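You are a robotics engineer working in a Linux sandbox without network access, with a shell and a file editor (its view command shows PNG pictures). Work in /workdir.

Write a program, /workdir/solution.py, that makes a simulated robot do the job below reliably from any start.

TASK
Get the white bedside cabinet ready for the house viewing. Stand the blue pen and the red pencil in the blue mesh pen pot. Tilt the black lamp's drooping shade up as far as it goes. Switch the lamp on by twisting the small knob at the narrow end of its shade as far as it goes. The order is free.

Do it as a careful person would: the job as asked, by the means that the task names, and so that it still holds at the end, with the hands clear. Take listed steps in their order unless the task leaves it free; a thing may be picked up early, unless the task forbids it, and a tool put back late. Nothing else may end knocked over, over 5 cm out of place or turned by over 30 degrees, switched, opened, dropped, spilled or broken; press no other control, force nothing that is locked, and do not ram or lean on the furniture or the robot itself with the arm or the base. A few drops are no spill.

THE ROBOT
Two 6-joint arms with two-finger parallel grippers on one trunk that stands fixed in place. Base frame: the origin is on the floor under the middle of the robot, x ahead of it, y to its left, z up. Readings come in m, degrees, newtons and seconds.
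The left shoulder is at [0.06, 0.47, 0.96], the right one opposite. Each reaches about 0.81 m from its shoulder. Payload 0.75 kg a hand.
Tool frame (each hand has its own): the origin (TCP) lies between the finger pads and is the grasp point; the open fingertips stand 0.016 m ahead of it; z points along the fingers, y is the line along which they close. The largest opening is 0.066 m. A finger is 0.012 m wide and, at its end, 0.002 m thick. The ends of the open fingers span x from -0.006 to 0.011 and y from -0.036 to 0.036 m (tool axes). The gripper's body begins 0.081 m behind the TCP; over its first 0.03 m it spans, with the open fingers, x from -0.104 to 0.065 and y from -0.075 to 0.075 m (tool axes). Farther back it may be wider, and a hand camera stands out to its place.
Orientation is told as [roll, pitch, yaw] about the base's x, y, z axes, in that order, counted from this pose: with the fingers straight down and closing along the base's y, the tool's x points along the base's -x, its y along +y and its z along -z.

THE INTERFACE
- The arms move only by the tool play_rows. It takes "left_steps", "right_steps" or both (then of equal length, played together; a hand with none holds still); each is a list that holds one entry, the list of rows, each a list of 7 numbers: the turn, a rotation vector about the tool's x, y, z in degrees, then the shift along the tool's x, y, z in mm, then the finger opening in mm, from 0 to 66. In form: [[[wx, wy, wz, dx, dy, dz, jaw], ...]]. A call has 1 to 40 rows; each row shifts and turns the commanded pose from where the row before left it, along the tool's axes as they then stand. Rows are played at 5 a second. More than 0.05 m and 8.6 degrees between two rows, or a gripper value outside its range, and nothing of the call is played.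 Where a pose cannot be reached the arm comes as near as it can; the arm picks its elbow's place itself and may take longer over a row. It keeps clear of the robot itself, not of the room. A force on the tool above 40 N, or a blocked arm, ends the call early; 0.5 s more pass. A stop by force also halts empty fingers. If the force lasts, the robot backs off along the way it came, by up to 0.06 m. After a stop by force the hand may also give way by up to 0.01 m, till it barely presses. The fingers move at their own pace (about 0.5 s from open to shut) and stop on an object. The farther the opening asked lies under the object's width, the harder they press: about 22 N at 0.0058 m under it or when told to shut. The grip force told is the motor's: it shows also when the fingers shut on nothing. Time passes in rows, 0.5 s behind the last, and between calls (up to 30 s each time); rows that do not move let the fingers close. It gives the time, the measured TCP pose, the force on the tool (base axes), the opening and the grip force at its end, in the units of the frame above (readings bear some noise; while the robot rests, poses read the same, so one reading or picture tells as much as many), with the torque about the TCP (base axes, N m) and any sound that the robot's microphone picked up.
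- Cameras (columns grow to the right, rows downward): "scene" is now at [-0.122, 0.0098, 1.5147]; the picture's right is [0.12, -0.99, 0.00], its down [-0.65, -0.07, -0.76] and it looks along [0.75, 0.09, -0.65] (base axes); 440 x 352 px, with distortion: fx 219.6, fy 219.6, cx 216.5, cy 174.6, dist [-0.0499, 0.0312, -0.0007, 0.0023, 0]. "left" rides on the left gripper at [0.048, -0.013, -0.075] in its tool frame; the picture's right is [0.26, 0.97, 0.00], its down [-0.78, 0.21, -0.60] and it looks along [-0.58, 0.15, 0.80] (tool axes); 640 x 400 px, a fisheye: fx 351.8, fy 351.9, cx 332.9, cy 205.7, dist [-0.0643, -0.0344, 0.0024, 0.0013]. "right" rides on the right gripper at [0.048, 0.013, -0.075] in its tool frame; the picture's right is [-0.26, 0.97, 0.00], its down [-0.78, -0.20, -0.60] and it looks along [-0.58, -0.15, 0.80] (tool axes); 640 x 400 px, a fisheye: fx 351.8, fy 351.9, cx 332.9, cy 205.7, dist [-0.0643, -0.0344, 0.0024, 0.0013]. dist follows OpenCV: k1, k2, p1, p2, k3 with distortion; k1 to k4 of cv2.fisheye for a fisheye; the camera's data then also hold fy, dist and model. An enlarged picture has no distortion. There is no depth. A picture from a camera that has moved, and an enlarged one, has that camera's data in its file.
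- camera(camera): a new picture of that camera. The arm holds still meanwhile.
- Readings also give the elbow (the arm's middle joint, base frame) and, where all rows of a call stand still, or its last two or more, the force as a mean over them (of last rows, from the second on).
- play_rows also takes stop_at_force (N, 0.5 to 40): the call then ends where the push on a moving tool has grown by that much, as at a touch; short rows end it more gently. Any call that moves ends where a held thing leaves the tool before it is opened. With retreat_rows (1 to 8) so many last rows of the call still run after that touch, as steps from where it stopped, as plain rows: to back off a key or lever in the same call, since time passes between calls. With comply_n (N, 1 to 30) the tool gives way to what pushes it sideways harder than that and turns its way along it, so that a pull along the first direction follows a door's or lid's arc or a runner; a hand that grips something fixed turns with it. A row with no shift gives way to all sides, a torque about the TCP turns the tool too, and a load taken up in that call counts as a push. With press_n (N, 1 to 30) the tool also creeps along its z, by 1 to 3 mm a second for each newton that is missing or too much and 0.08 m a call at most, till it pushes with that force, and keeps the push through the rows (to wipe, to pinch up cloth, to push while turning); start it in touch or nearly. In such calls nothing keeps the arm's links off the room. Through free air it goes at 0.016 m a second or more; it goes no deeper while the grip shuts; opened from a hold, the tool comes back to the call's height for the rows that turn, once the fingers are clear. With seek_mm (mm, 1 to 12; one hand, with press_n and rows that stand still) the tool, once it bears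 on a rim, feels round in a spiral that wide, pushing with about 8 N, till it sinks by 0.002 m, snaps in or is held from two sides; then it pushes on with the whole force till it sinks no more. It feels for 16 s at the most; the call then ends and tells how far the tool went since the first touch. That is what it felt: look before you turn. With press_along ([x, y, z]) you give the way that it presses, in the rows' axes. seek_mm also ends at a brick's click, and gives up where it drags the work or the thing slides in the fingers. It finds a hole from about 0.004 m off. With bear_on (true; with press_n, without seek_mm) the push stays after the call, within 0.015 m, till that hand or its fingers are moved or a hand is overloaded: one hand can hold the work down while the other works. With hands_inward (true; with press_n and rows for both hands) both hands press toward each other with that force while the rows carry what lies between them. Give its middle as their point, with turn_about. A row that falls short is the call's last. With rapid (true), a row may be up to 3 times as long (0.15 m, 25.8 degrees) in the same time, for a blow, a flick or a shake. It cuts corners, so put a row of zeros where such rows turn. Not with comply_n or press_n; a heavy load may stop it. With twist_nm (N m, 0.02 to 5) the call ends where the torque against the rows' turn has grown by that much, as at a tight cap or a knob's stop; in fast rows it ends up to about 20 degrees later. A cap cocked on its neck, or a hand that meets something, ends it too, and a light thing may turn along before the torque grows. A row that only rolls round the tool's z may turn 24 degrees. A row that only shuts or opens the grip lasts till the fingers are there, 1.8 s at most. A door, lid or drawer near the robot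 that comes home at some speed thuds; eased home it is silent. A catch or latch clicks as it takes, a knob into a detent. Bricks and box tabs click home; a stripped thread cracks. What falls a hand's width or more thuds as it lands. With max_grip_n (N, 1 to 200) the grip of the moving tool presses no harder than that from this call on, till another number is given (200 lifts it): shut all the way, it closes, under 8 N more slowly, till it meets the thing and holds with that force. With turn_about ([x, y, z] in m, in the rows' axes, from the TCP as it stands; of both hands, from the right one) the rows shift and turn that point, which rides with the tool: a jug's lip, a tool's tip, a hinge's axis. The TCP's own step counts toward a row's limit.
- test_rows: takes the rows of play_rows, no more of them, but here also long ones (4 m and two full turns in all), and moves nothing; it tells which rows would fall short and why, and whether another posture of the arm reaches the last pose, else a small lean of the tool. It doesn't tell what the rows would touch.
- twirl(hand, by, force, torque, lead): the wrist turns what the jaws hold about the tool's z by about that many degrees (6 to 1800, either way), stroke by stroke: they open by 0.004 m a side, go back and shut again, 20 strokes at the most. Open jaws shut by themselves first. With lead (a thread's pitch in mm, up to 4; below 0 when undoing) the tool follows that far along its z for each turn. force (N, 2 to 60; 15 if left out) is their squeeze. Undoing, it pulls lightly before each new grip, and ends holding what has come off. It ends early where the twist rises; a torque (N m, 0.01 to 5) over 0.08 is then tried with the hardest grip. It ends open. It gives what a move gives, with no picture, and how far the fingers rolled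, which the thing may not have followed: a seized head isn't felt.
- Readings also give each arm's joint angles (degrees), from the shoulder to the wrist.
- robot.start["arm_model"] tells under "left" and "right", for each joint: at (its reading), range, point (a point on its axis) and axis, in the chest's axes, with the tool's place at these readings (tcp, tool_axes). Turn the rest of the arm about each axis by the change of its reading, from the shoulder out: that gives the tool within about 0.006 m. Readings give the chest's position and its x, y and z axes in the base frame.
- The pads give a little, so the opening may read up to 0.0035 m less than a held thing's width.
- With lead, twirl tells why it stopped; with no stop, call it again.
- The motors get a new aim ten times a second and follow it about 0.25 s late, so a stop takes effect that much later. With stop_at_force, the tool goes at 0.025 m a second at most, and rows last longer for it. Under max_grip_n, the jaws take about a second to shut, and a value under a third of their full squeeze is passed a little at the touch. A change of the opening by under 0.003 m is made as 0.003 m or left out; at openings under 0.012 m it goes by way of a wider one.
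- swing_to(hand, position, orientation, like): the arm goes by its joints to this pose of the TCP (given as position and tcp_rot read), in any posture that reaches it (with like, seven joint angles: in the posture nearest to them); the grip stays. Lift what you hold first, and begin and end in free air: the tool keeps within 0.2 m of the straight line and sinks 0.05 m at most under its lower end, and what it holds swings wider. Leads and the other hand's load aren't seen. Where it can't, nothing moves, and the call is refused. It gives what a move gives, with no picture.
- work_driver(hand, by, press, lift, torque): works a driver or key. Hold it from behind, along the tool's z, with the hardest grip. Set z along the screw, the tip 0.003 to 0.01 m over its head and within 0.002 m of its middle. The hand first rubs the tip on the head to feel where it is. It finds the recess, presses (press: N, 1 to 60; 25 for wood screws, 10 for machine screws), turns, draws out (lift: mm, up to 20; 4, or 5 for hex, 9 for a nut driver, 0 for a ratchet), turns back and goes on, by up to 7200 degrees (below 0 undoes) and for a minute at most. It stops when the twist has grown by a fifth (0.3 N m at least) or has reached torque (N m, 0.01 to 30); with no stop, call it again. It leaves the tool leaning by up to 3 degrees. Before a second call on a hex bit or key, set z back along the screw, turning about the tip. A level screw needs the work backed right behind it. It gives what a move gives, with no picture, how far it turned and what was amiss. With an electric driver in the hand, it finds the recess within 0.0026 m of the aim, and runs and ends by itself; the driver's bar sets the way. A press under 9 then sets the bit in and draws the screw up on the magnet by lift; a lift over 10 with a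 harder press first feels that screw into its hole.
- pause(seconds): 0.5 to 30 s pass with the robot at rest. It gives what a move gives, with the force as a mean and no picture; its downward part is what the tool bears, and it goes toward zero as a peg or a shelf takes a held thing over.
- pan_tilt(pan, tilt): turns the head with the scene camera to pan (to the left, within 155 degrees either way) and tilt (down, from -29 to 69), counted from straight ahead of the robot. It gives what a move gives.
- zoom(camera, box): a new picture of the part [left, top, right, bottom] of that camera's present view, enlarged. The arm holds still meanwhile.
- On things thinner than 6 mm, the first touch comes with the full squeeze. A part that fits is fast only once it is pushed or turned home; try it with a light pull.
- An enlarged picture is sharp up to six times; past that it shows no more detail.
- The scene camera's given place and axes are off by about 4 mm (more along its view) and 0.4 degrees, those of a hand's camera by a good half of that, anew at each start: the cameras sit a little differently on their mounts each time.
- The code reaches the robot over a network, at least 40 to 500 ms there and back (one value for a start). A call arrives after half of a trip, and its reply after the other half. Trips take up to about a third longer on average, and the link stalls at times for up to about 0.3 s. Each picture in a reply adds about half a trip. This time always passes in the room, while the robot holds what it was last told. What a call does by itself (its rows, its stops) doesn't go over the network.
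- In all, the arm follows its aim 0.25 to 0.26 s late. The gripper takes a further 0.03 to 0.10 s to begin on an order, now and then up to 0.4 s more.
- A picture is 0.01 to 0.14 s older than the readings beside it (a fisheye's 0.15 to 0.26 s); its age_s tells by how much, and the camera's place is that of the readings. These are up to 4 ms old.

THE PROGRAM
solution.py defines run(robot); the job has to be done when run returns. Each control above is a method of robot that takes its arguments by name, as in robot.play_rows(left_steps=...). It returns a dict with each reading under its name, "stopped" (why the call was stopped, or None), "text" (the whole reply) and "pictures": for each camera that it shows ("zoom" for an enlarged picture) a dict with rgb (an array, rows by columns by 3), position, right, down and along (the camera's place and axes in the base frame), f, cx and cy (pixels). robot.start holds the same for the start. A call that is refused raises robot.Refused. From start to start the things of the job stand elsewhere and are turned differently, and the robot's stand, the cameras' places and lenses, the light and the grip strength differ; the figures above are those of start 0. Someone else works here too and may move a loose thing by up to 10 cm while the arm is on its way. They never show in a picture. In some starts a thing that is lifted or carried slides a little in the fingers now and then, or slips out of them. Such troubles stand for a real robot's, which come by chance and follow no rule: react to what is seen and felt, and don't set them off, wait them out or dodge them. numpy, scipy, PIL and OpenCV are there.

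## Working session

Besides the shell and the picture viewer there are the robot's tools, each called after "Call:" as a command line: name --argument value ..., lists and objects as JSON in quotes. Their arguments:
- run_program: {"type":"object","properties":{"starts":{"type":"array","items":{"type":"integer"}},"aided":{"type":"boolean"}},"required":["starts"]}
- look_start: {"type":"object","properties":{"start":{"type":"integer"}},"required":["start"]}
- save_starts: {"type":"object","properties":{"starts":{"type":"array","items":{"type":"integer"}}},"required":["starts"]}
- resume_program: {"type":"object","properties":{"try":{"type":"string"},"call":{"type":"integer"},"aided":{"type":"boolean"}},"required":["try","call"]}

Start 0 reads:
time: 0.0
left_position: [0.2602, 0.129, 1.1461]
left_tcp_rot: [0.5, 0.2, -0.1]
left_wrist_force: [0.6, 0.0, -0.8]
left_moment: [0.01, 0.03, 0.03]
left_opening: 0.066
left_grasp_force: 0.1
left_joint angles: [59.6, 11.0, 0.0, 59.0, 0.0, 110.6, 59.5]
left_elbow: [0.1179, 0.3701, 1.243]
right_position: [0.3001, -0.4707, 1.1587]
right_tcp_rot: [-0.1, 0.3, 0.0]
right_wrist_force: [-0.6, -0.1, 0.0]
right_moment: [-0.03, -0.08, -0.02]
right_opening: 0.066
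right_grasp_force: 0.1
right_joint angles: [-0.1, -19.3, 0.0, 90.7, -0.1, 109.0, -0.2]
right_elbow: [0.0168, -0.4701, 1.263]
chest position: [-0.0001, 0.0001, 0.96]
chest axes: [[1.0, 0.0, 0.0], [0.0, 1.0, 0.0], [0.0, 0.0, 1.0]]
head pan, tilt: [6.6, 40.5]
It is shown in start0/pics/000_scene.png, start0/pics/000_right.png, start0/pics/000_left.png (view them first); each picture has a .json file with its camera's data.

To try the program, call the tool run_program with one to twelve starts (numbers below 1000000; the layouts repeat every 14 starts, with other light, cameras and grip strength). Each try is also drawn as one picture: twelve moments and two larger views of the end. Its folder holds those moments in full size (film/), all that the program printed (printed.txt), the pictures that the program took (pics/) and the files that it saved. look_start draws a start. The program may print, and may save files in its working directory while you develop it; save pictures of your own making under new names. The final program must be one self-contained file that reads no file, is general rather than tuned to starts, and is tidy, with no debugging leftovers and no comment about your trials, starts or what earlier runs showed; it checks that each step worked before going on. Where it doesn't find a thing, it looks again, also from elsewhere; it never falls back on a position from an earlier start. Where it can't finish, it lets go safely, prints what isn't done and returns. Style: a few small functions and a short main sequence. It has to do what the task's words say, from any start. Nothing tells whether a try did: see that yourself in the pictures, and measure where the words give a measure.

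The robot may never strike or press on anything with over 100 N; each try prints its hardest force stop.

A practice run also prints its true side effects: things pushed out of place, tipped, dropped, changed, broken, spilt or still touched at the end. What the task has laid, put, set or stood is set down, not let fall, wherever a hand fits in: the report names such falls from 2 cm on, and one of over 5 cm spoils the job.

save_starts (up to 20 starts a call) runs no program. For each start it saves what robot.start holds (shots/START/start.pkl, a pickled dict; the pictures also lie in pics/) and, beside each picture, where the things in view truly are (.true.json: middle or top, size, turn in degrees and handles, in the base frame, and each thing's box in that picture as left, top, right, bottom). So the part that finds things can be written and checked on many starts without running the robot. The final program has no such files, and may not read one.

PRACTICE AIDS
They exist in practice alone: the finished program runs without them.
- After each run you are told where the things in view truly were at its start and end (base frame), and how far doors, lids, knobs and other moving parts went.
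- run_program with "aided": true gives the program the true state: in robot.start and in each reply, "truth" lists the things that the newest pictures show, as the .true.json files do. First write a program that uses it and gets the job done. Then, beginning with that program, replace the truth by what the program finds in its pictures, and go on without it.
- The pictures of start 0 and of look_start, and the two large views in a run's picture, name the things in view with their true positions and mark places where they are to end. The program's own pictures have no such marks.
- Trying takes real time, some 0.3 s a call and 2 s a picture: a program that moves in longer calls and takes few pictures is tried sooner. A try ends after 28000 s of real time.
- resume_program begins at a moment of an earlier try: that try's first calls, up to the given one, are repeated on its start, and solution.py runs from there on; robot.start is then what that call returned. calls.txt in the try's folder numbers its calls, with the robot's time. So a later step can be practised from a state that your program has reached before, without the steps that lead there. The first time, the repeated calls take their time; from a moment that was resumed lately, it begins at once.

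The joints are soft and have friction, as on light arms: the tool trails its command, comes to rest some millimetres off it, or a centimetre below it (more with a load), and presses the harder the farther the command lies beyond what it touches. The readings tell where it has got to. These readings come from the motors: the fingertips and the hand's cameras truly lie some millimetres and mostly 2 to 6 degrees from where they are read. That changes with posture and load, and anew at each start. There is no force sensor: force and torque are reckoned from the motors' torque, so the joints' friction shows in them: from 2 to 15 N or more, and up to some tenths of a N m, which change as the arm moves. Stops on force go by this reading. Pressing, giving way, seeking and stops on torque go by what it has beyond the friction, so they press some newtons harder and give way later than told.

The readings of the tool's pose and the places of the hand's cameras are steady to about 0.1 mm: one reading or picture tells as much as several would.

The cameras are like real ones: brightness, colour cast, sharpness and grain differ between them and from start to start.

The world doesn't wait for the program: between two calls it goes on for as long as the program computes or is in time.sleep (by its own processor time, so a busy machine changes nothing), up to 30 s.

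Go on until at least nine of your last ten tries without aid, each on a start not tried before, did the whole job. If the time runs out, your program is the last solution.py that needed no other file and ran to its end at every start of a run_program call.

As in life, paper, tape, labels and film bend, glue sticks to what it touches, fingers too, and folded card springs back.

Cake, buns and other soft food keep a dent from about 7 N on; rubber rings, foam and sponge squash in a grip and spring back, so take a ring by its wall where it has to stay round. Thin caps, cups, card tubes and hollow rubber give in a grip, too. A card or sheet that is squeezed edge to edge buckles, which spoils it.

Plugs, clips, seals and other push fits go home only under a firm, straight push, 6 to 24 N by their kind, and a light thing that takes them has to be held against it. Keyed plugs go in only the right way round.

```bash
cd /workdir; ls -laR . | head -50; cat start0/pics/*.json; nproc; free -g; python3 -c "import cv2, scipy, numpy; print(cv2.__version__, scipy.__version__, numpy.__version__)"
```

```text
.:
total 16
drwxr-xr-x  4 agent agent 4096 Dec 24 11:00 .
drwxr-xr-x 22 root  root  4096 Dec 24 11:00 ..
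drwxr-xr-x  2 agent agent 4096 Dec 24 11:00 pics
drwxr-xr-x  3 agent agent 4096 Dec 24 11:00 start0

./pics:
total 8
drwxr-xr-x 2 agent agent 4096 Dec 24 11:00 .
drwxr-xr-x 4 agent agent 4096 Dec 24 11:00 ..

./start0:
total 12
drwxr-xr-x 3 agent agent 4096 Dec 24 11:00 .
drwxr-xr-x 4 agent agent 4096 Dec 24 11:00 ..
drwxr-xr-x 2 agent agent 4096 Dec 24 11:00 pics

./start0/pics:
total 868
drwxr-xr-x 2 agent agent   4096 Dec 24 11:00 .
drwxr-xr-x 3 agent agent   4096 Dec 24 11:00 ..
-rw-r--r-- 1 agent agent    272 Jan  1  1970 000_left.json
-rw-r--r-- 1 agent agent 305226 Jan  1  1970 000_left.png
-rw-r--r-- 1 agent agent    277 Jan  1  1970 000_right.json
-rw-r--r-- 1 agent agent 376515 Jan  1  1970 000_right.png
-rw-r--r-- 1 agent agent    274 Jan  1  1970 000_scene.json
-rw-r--r-- 1 agent agent 182771 Jan  1  1970 000_scene.png
{"position": [0.2129, 0.1158, 1.221], "right": [-0.2543, 0.9671, 0.0083], "down": [0.7785, 0.1997, 0.595], "along": [0.5738, 0.1577, -0.8037], "f": 351.8, "cx": 332.9, "cy": 205.7, "fy": 351.9, "dist": [-0.0643, -0.0344, 0.0024, 0.0013], "model": "fisheye", "age_s": 0.21}{"position": [0.2523, -0.4579, 1.2342], "right": [0.2555, 0.9668, -0.0052], "down": [0.7792, -0.2028, 0.593], "along": [0.5723, -0.1556, -0.8052], "f": 351.8, "cx": 332.9, "cy": 205.7, "fy": 351.9, "dist": [-0.0643, -0.0344, 0.0024, 0.0013], "model": "fisheye", "age_s": 0.245}{"position": [-0.122, 0.0098, 1.5147], "right": [0.1153, -0.9933, 0.0], "down": [-0.6457, -0.075, -0.7599], "along": [0.7548, 0.0876, -0.65], "f": 219.6, "cx": 216.5, "cy": 174.6, "fy": 219.6, "dist": [-0.0499, 0.0312, -0.0007, 0.0023, 0], "model": "radial", "age_s": 0.038}2
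               total        used        free      shared  buff/cache   available
Mem:               3           0           3           0           0           3
Swap:              0           0           0
4.12.0 1.16.1 2.3.5
```

View /workdir/start0/pics/000_scene.png

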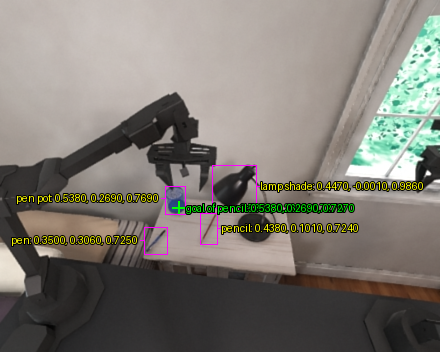

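View /workdir/start0/pics/000_right.png

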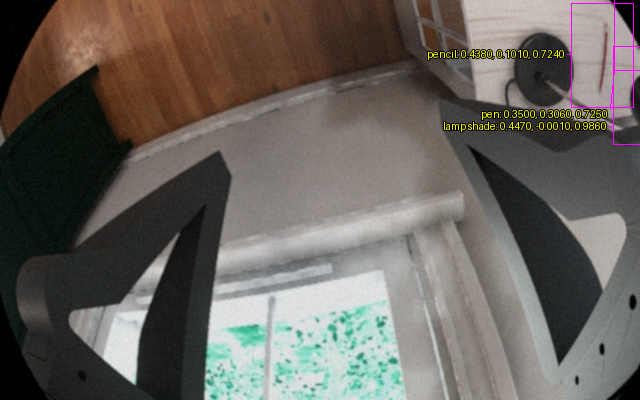

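View /workdir/start0/pics/000_left.png

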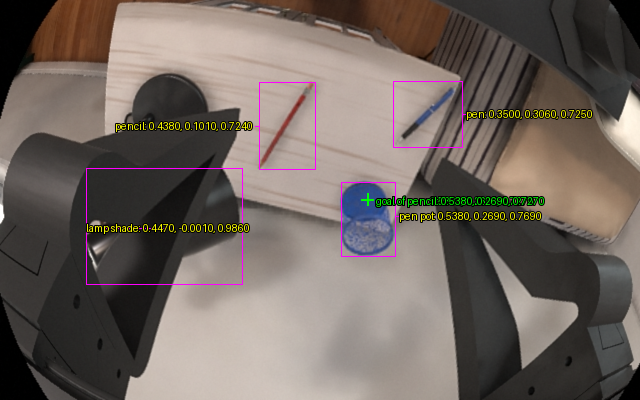

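Call:
save_starts --starts '[0,1,2,3,4,5,6,7,8,9,10,11,12,13]'

```text
shots/0: start.pkl, pics/000_scene.true.json, pics/000_right.true.json, pics/000_left.true.json
shots/1: start.pkl, pics/000_scene.true.json, pics/000_right.true.json, pics/000_left.true.json
shots/2: start.pkl, pics/000_scene.true.json, pics/000_right.true.json, pics/000_left.true.json
shots/3: start.pkl, pics/000_scene.true.json, pics/000_right.true.json, pics/000_left.true.json
shots/4: start.pkl, pics/000_scene.true.json, pics/000_right.true.json, pics/000_left.true.json
shots/5: start.pkl, pics/000_scene.true.json, pics/000_right.true.json, pics/000_left.true.json
shots/6: start.pkl, pics/000_scene.true.json, pics/000_right.true.json, pics/000_left.true.json
shots/7: start.pkl, pics/000_scene.true.json, pics/000_right.true.json, pics/000_left.true.json
shots/8: start.pkl, pics/000_scene.true.json, pics/000_right.true.json, pics/000_left.true.json
shots/9: start.pkl, pics/000_scene.true.json, pics/000_right.true.json, pics/000_left.true.json
shots/10: start.pkl, pics/000_scene.true.json, pics/000_right.true.json, pics/000_left.true.json
shots/11: start.pkl, pics/000_scene.true.json, pics/000_right.true.json, pics/000_left.true.json
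shots/12: start.pkl, pics/000_scene.true.json, pics/000_right.true.json, pics/000_left.true.json
shots/13: start.pkl, pics/000_scene.true.json, pics/000_right.true.json, pics/000_left.true.json
```

Call:
look_start --start 1

```text
time: 0.0
left_position: [0.3063, 0.1793, 1.1462]
left_tcp_rot: [0.4, 0.4, 0.0]
left_wrist_force: [-0.8, 0.2, -1.7]
left_moment: [-0.05, -0.01, -0.01]
left_opening: 0.0659
left_grasp_force: 0.0
left_joint angles: [49.7, 7.7, 0.0, 63.6, 0.1, 109.4, 49.7]
left_elbow: [0.1241, 0.394, 1.249]
right_position: [0.2814, -0.0713, 1.1446]
right_tcp_rot: [-0.7, 0.4, 0.1]
right_wrist_force: [0.8, 1.8, 2.4]
right_moment: [-0.01, -0.04, -0.01]
right_opening: 0.0659
right_grasp_force: 0.0
right_joint angles: [61.0, 30.0, 0.0, 29.2, 0.0, 121.7, 60.9]
right_elbow: [0.1579, -0.2938, 1.1901]
chest position: [0.0, 0.0001, 0.9601]
chest axes: [[1.0, 0.0, 0.0], [0.0, 1.0, 0.0], [0.0, 0.0, 1.0]]
head pan, tilt: [14.3, 50.7]
pictures: runs/002_start1/pics/000_scene.png, runs/002_start1/pics/000_right.png, runs/002_start1/pics/000_left.png
```

```bash
cd /workdir; cat shots/0/pics/000_left.true.json; echo; cat shots/0/pics/000_scene.true.json; echo; python3 -c "
import pickle
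d=pickle.load(open('shots/0/start.pkl','rb'))
for k,v in d.items():
    if k=='pictures':
        for c,p in v.items(): print(c,{a:(b if a!='rgb' else b.shape) for a,b in p.items()})
    else: print(repr(k),v)
"
```

```text
{"time_s": 0.0, "things": [{"name": "pen", "centre": [0.35, 0.306, 0.725], "size": [0.142, 0.012, 0.01], "yaw": -23.0, "tilt": 0, "foot_top_z": [0.72, 0.73], "box": [393, 81, 462, 147]}, {"name": "pen pot", "centre": [0.538, 0.269, 0.769], "size": [0.08, 0.08, 0.098], "yaw": 44.0, "tilt": 0, "foot_top_z": [0.72, 0.818], "box": [341, 182, 395, 256]}, {"name": "pencil", "centre": [0.438, 0.101, 0.724], "size": [0.172, 0.008, 0.008], "yaw": -16.0, "tilt": 0, "foot_top_z": [0.72, 0.728], "box": [259, 82, 315, 169]}, {"name": "lamp shade", "centre": [0.447, -0.001, 0.986], "handles": [[0.451, -0.033, 1.033]], "moves": "turns", "axis": [0.99, 0.14, 0.0], "pivot": [0.454, -0.05, 1.017], "now": -28.0, "shut_open": [-30.0, 35.0], "box": [86, 168, 242, 284]}]}
{"time_s": 0.0, "things": [{"name": "pen", "centre": [0.35, 0.306, 0.725], "size": [0.142, 0.012, 0.01], "yaw": -23.0, "tilt": 0, "foot_top_z": [0.72, 0.73], "box": [144, 227, 167, 254]}, {"name": "pen pot", "centre": [0.538, 0.269, 0.769], "size": [0.08, 0.08, 0.098], "yaw": 44.0, "tilt": 0, "foot_top_z": [0.72, 0.818], "box": [165, 186, 185, 214]}, {"name": "pencil", "centre": [0.438, 0.101, 0.724], "size": [0.172, 0.008, 0.008], "yaw": -16.0, "tilt": 0, "foot_top_z": [0.72, 0.728], "box": [200, 213, 217, 244]}, {"name": "lamp shade", "centre": [0.447, -0.001, 0.986], "handles": [[0.451, -0.033, 1.033]], "moves": "turns", "axis": [0.99, 0.14, 0.0], "pivot": [0.454, -0.05, 1.017], "now": -28.0, "shut_open": [-30.0, 35.0], "box": [212, 165, 256, 208]}]}
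'stopped' None
'text' time: 0.0
left_position: [0.2602, 0.129, 1.1461]
left_tcp_rot: [0.5, 0.2, -0.1]
left_wrist_force: [0.6, 0.0, -0.8]
left_moment: [0.01, 0.03, 0.03]
left_opening: 0.066
left_grasp_force: 0.1
left_joint angles: [59.6, 11.0, 0.0, 59.0, 0.0, 110.6, 59.5]
left_elbow: [0.1179, 0.3701, 1.243]
right_position: [0.3001, -0.4707, 1.1587]
right_tcp_rot: [-0.1, 0.3, 0.0]
right_wrist_force: [-0.6, -0.1, 0.0]
right_moment: [-0.03, -0.08, -0.02]
right_opening: 0.066
right_grasp_force: 0.1
right_joint angles: [-0.1, -19.3, 0.0, 90.7, -0.1, 109.0, -0.2]
right_elbow: [0.0168, -0.4701, 1.263]
chest position: [-0.0001, 0.0001, 0.96]
chest axes: [[1.0, 0.0, 0.0], [0.0, 1.0, 0.0], [0.0, 0.0, 1.0]]
head pan, tilt: [6.6, 40.5]
'time' 0.0
'left_position' [0.2602, 0.129, 1.1461]
'left_tcp_rot' [0.5, 0.2, -0.1]
'left_wrist_force' [0.6, 0.0, -0.8]
'left_moment' [0.01, 0.03, 0.03]
'left_opening' 0.066
'left_grasp_force' 0.1
'left_joint angles' [59.6, 11.0, 0.0, 59.0, 0.0, 110.6, 59.5]
'left_elbow' [0.1179, 0.3701, 1.243]
'right_position' [0.3001, -0.4707, 1.1587]
'right_tcp_rot' [-0.1, 0.3, 0.0]
'right_wrist_force' [-0.6, -0.1, 0.0]
'right_moment' [-0.03, -0.08, -0.02]
'right_opening' 0.066
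'right_grasp_force' 0.1
'right_joint angles' [-0.1, -19.3, 0.0, 90.7, -0.1, 109.0, -0.2]
'right_elbow' [0.0168, -0.4701, 1.263]
'chest position' [-0.0001, 0.0001, 0.96]
'chest axes' [[1.0, 0.0, 0.0], [0.0, 1.0, 0.0], [0.0, 0.0, 1.0]]
'head pan, tilt' [6.6, 40.5]
scene {'position': array([-0.122 ,  0.0098,  1.5147]), 'right': array([ 0.1153, -0.9933,  0.    ]), 'down': array([-0.6457, -0.075 , -0.7599]), 'along': array([ 0.7548,  0.0876, -0.65  ]), 'f': 219.6, 'cx': 216.5, 'cy': 174.6, 'fy': 219.6, 'dist': array([-0.0499,  0.0312, -0.0007,  0.0023,  0.    ]), 'model': 'radial', 'age_s': 0.038, 'rgb': (352, 440, 3)}
right {'position': array([ 0.2523, -0.4579,  1.2342]), 'right': array([ 0.2555,  0.9668, -0.0052]), 'down': array([ 0.7792, -0.2028,  0.593 ]), 'along': array([ 0.5723, -0.1556, -0.8052]), 'f': 351.8, 'cx': 332.9, 'cy': 205.7, 'fy': 351.9, 'dist': array([-0.0643, -0.0344,  0.0024,  0.0013]), 'model': 'fisheye', 'age_s': 0.245, 'rgb': (400, 640, 3)}
left {'position': array([0.2129, 0.1158, 1.221 ]), 'right': array([-0.2543,  0.9671,  0.0083]), 'down': array([0.7785, 0.1997, 0.595 ]), 'along': array([ 0.5738,  0.1577, -0.8037]), 'f': 351.8, 'cx': 332.9, 'cy': 205.7, 'fy': 351.9, 'dist': array([-0.0643, -0.0344,  0.0024,  0.0013]), 'model': 'fisheye', 'age_s': 0.21, 'rgb': (400, 640, 3)}
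'arm_model' {'left': {'at': [59.59, 10.97, 0.0, 59.05, -0.01, 110.57, 59.47], 'range': [[-175.0, 175.0], [-104.0, 70.0], [0.0, 0.0], [2.0, 178.0], [-175.0, 175.0], [-105.0, 126.0], [-175.0, 175.0]], 'point': [[0.06, 0.47, -0.048], [0.06, 0.47, 0.0], [0.06, 0.47, 0.0], [0.1185, 0.3703, 0.2832], [0.2136, 0.2082, 0.3515], [0.2612, 0.1272, 0.3857], [0.2607, 0.1281, 0.2809]], 'axis': [[0.0, 0.0, -1.0], [0.8625, 0.5061, 0.0], [0.0, 0.0, 0.0], [0.8625, 0.5061, 0.0], [-0.4757, 0.8106, -0.3416], [0.8624, 0.5062, 0.0002], [0.0051, -0.0091, 0.9999]], 'slides': [False, False, False, False, False, False, False], 'tcp': [0.2603, 0.129, 0.1859], 'tool_axes': [[-1.0, 0.0013, 0.0043], [0.0014, 1.0, 0.0091], [-0.0043, 0.0091, -1.0]]}, 'right': {'at': [-0.06, -19.31, 0.0, 90.72, -0.13, 108.97, -0.19], 'range': [[-175.0, 175.0], [-104.0, 70.0], [0.0, 0.0], [2.0, 178.0], [-175.0, 175.0], [-105.0, 126.0], [-175.0, 175.0]], 'point': [[0.06, -0.47, -0.0481], [0.06, -0.47, 0.0], [0.06, -0.47, 0.0], [0.017, -0.47, 0.3028], [0.2066, -0.4701, 0.3666], [0.3013, -0.4702, 0.3985], [0.3006, -0.4705, 0.2937]], 'axis': [[0.0, 0.0, 1.0], [0.001, 1.0, 0.0], [0.0, 0.0, 0.0], [0.001, 1.0, 0.0], [0.9478, -0.0009, 0.3189], [0.0017, 1.0, -0.0021], [-0.0066, -0.0021, -1.0]], 'slides': [False, False, False, False, False, False, False], 'tcp': [0.3001, -0.4707, 0.1987], 'tool_axes': [[-1.0, -0.0008, 0.0058], [-0.0008, 1.0, -0.0021], [-0.0058, -0.0021, -1.0]]}}
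```

```bash
cd /workdir; mkdir -p tmp; python3 -c "
import pickle,cv2,numpy as np
ims=[]
for s in range(14):
    d=pickle.load(open(f'shots/{s}/start.pkl','rb'))
    im=d['pictures']['scene']['rgb'][:,:,::-1].copy()
    cv2.putText(im,str(s),(5,25),0,0.8,(0,255,255),2)
    ims.append(im)
ims+= [np.zeros_like(ims[0])]*2
cv2.imwrite('tmp/scenes.png',np.vstack([np.hstack(ims[i*4:i*4+4]) for i in range(4)]))
for cam in ('left','right'):
  ims=[]
  for s in range(14):
    d=pickle.load(open(f'shots/{s}/start.pkl','rb'))
    im=d['pictures'][cam]['rgb'][:,:,::-1].copy()
    im=cv2.resize(im,None,fx=.75,fy=.75,interpolation=cv2.INTER_AREA)
    cv2.putText(im,str(s),(5,25),0,0.8,(0,255,255),2)
    ims.append(im)
  ims+= [np.zeros_like(ims[0])]*2
  cv2.imwrite(f'tmp/{cam}s.png',np.vstack([np.hstack(ims[i*4:i*4+4]) for i in range(4)]))
"
```

```text
(no output)
```

View /workdir/tmp/scenes.png

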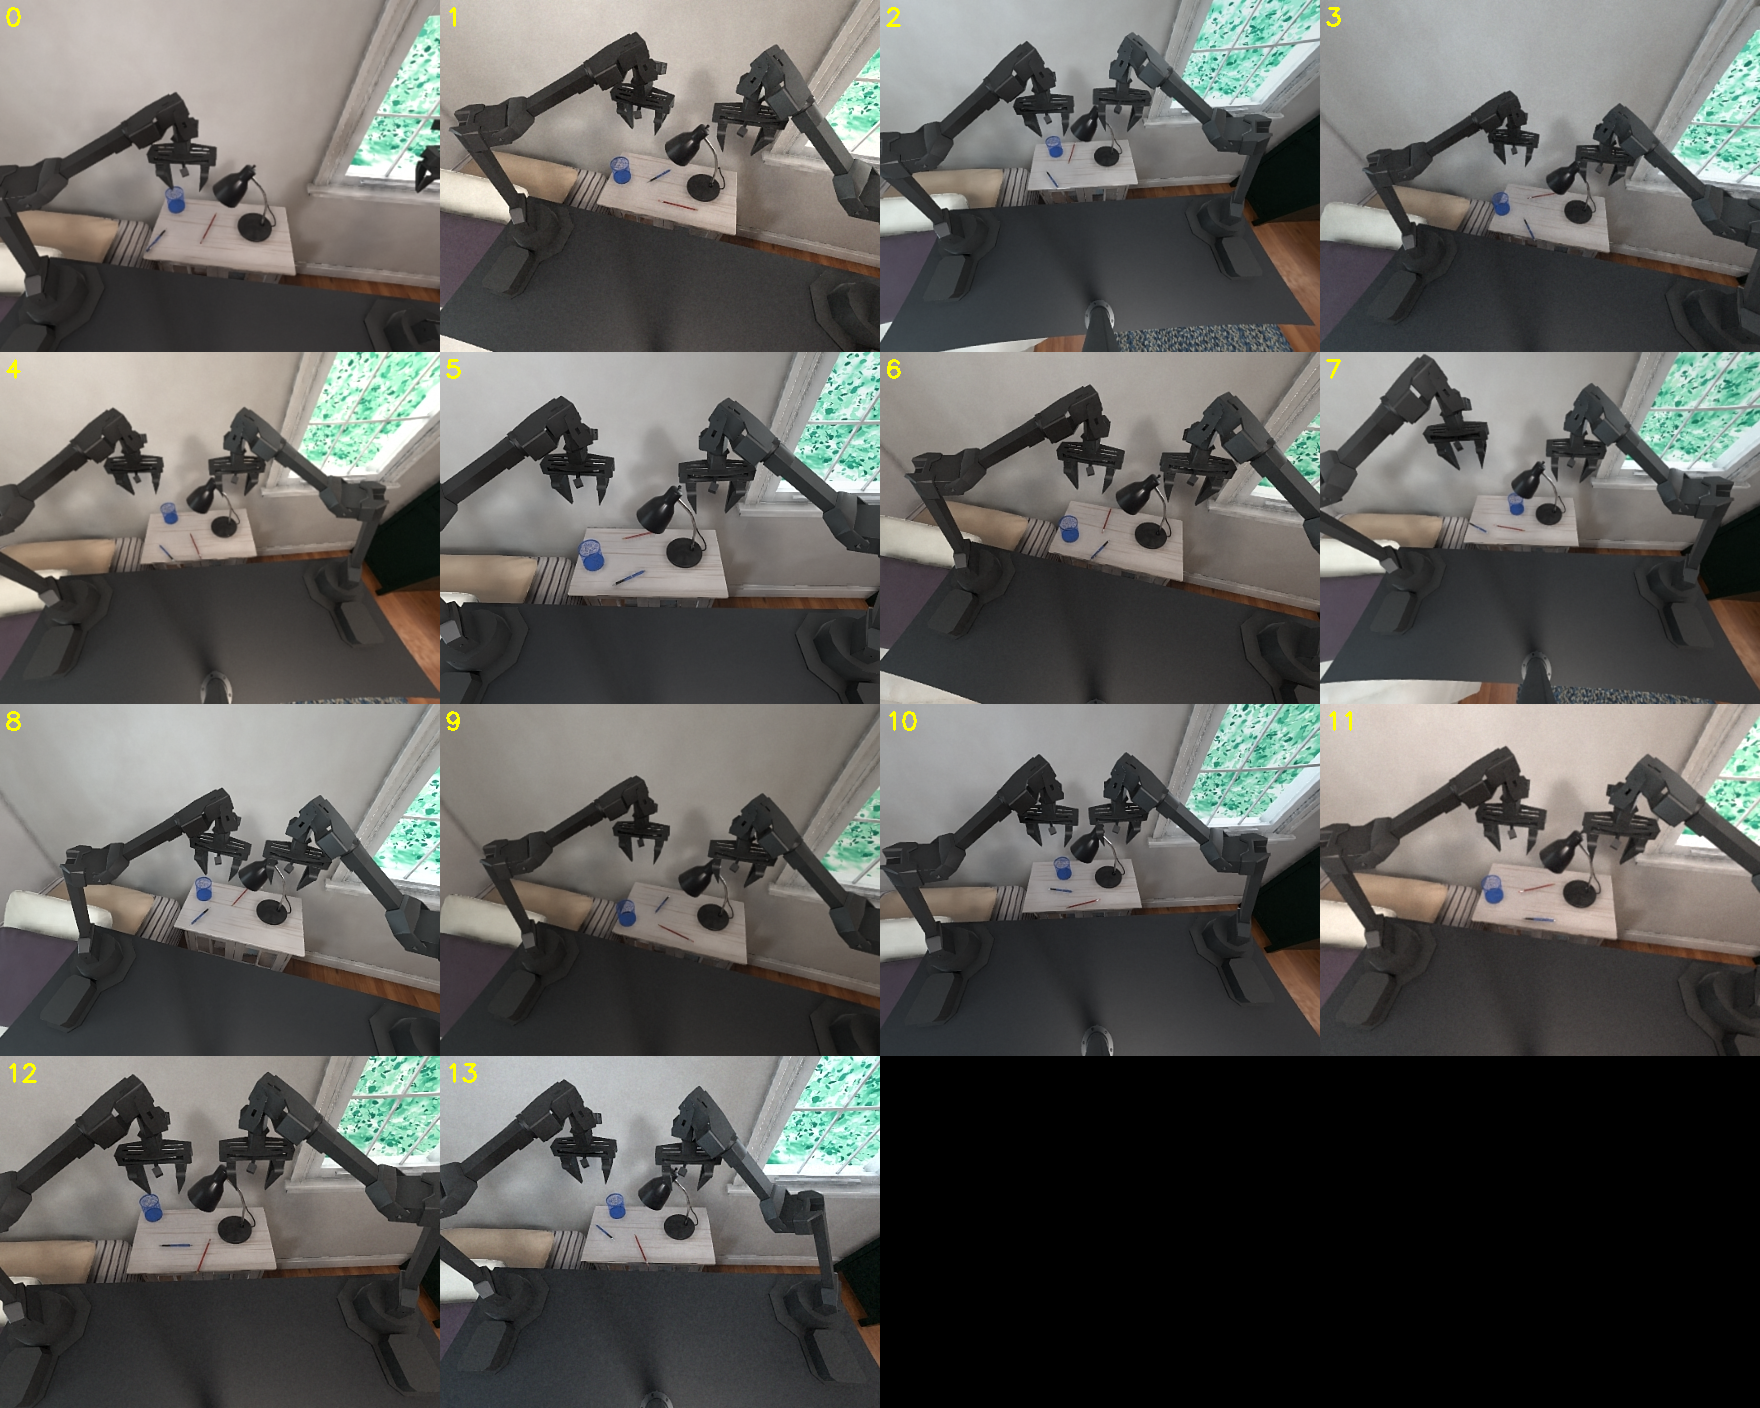

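View /workdir/tmp/lefts.png

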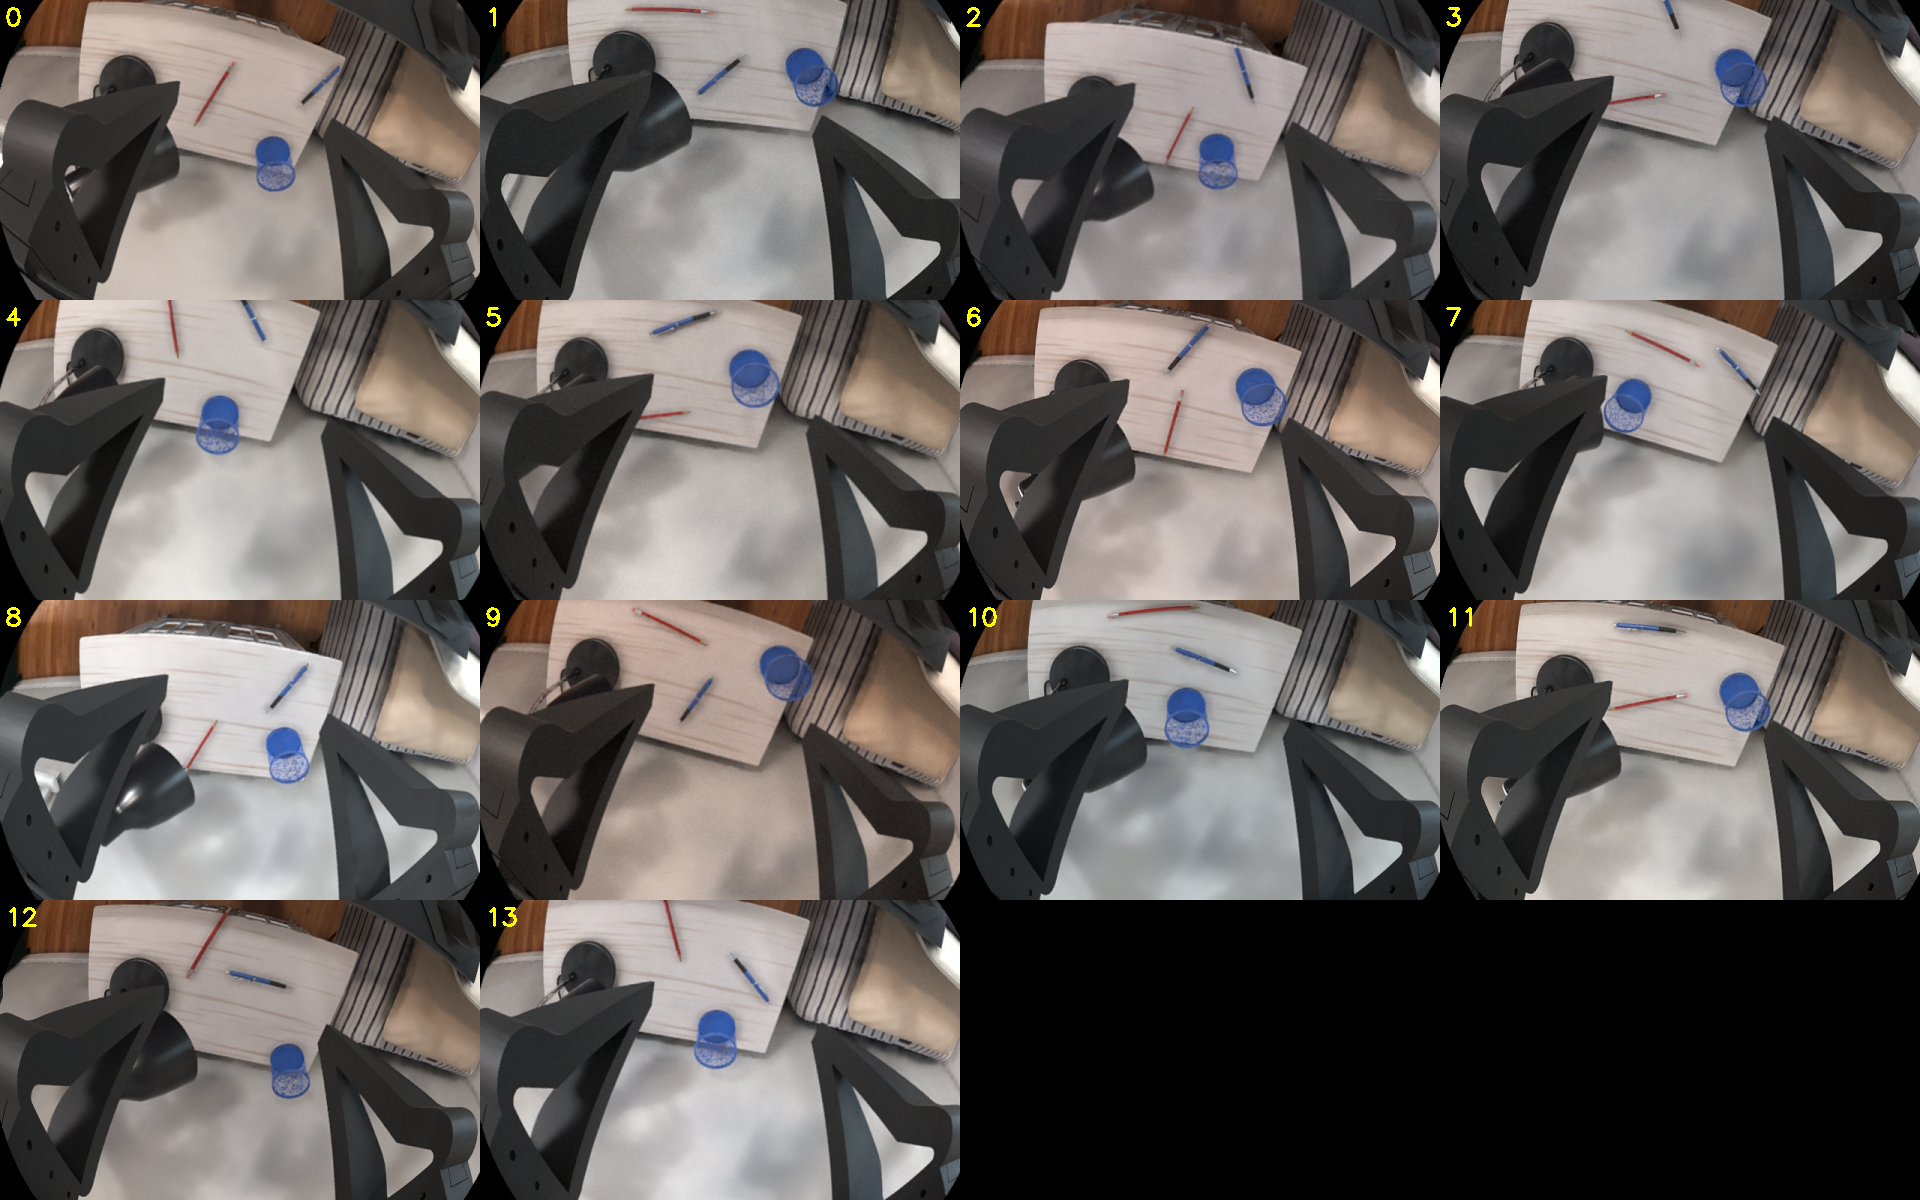

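```bash
cd /workdir; python3 -c "
import json,pickle,glob
for s in range(14):
    T={}
    for c in ('scene','left','right'):
        for t in json.load(open(f'shots/{s}/pics/000_{c}.true.json'))['things']: T[t['name']]=t
    d=pickle.load(open(f'shots/{s}/start.pkl','rb'))
    print('==',s,d['left_position'],d['right_position'],d['head pan, tilt'],d['chest position'],d['pictures']['scene']['position'],d['pictures']['scene']['f'])
    for n,t in T.items():
        t.pop('box'); t.pop('name'); print('  ',n,t)
"
```

```text
== 0 [0.2602, 0.129, 1.1461] [0.3001, -0.4707, 1.1587] [6.6, 40.5] [-0.0001, 0.0001, 0.96] [-0.122   0.0098  1.5147] 219.6
   pen {'centre': [0.35, 0.306, 0.725], 'size': [0.142, 0.012, 0.01], 'yaw': -23.0, 'tilt': 0, 'foot_top_z': [0.72, 0.73]}Traceback (most recent call last):
  File "<string>", line 10, in <module>
    t.pop('box'); t.pop('name'); print('  ',n,t)
    ~~~~~^^^^^^^
KeyError: 'box'
```

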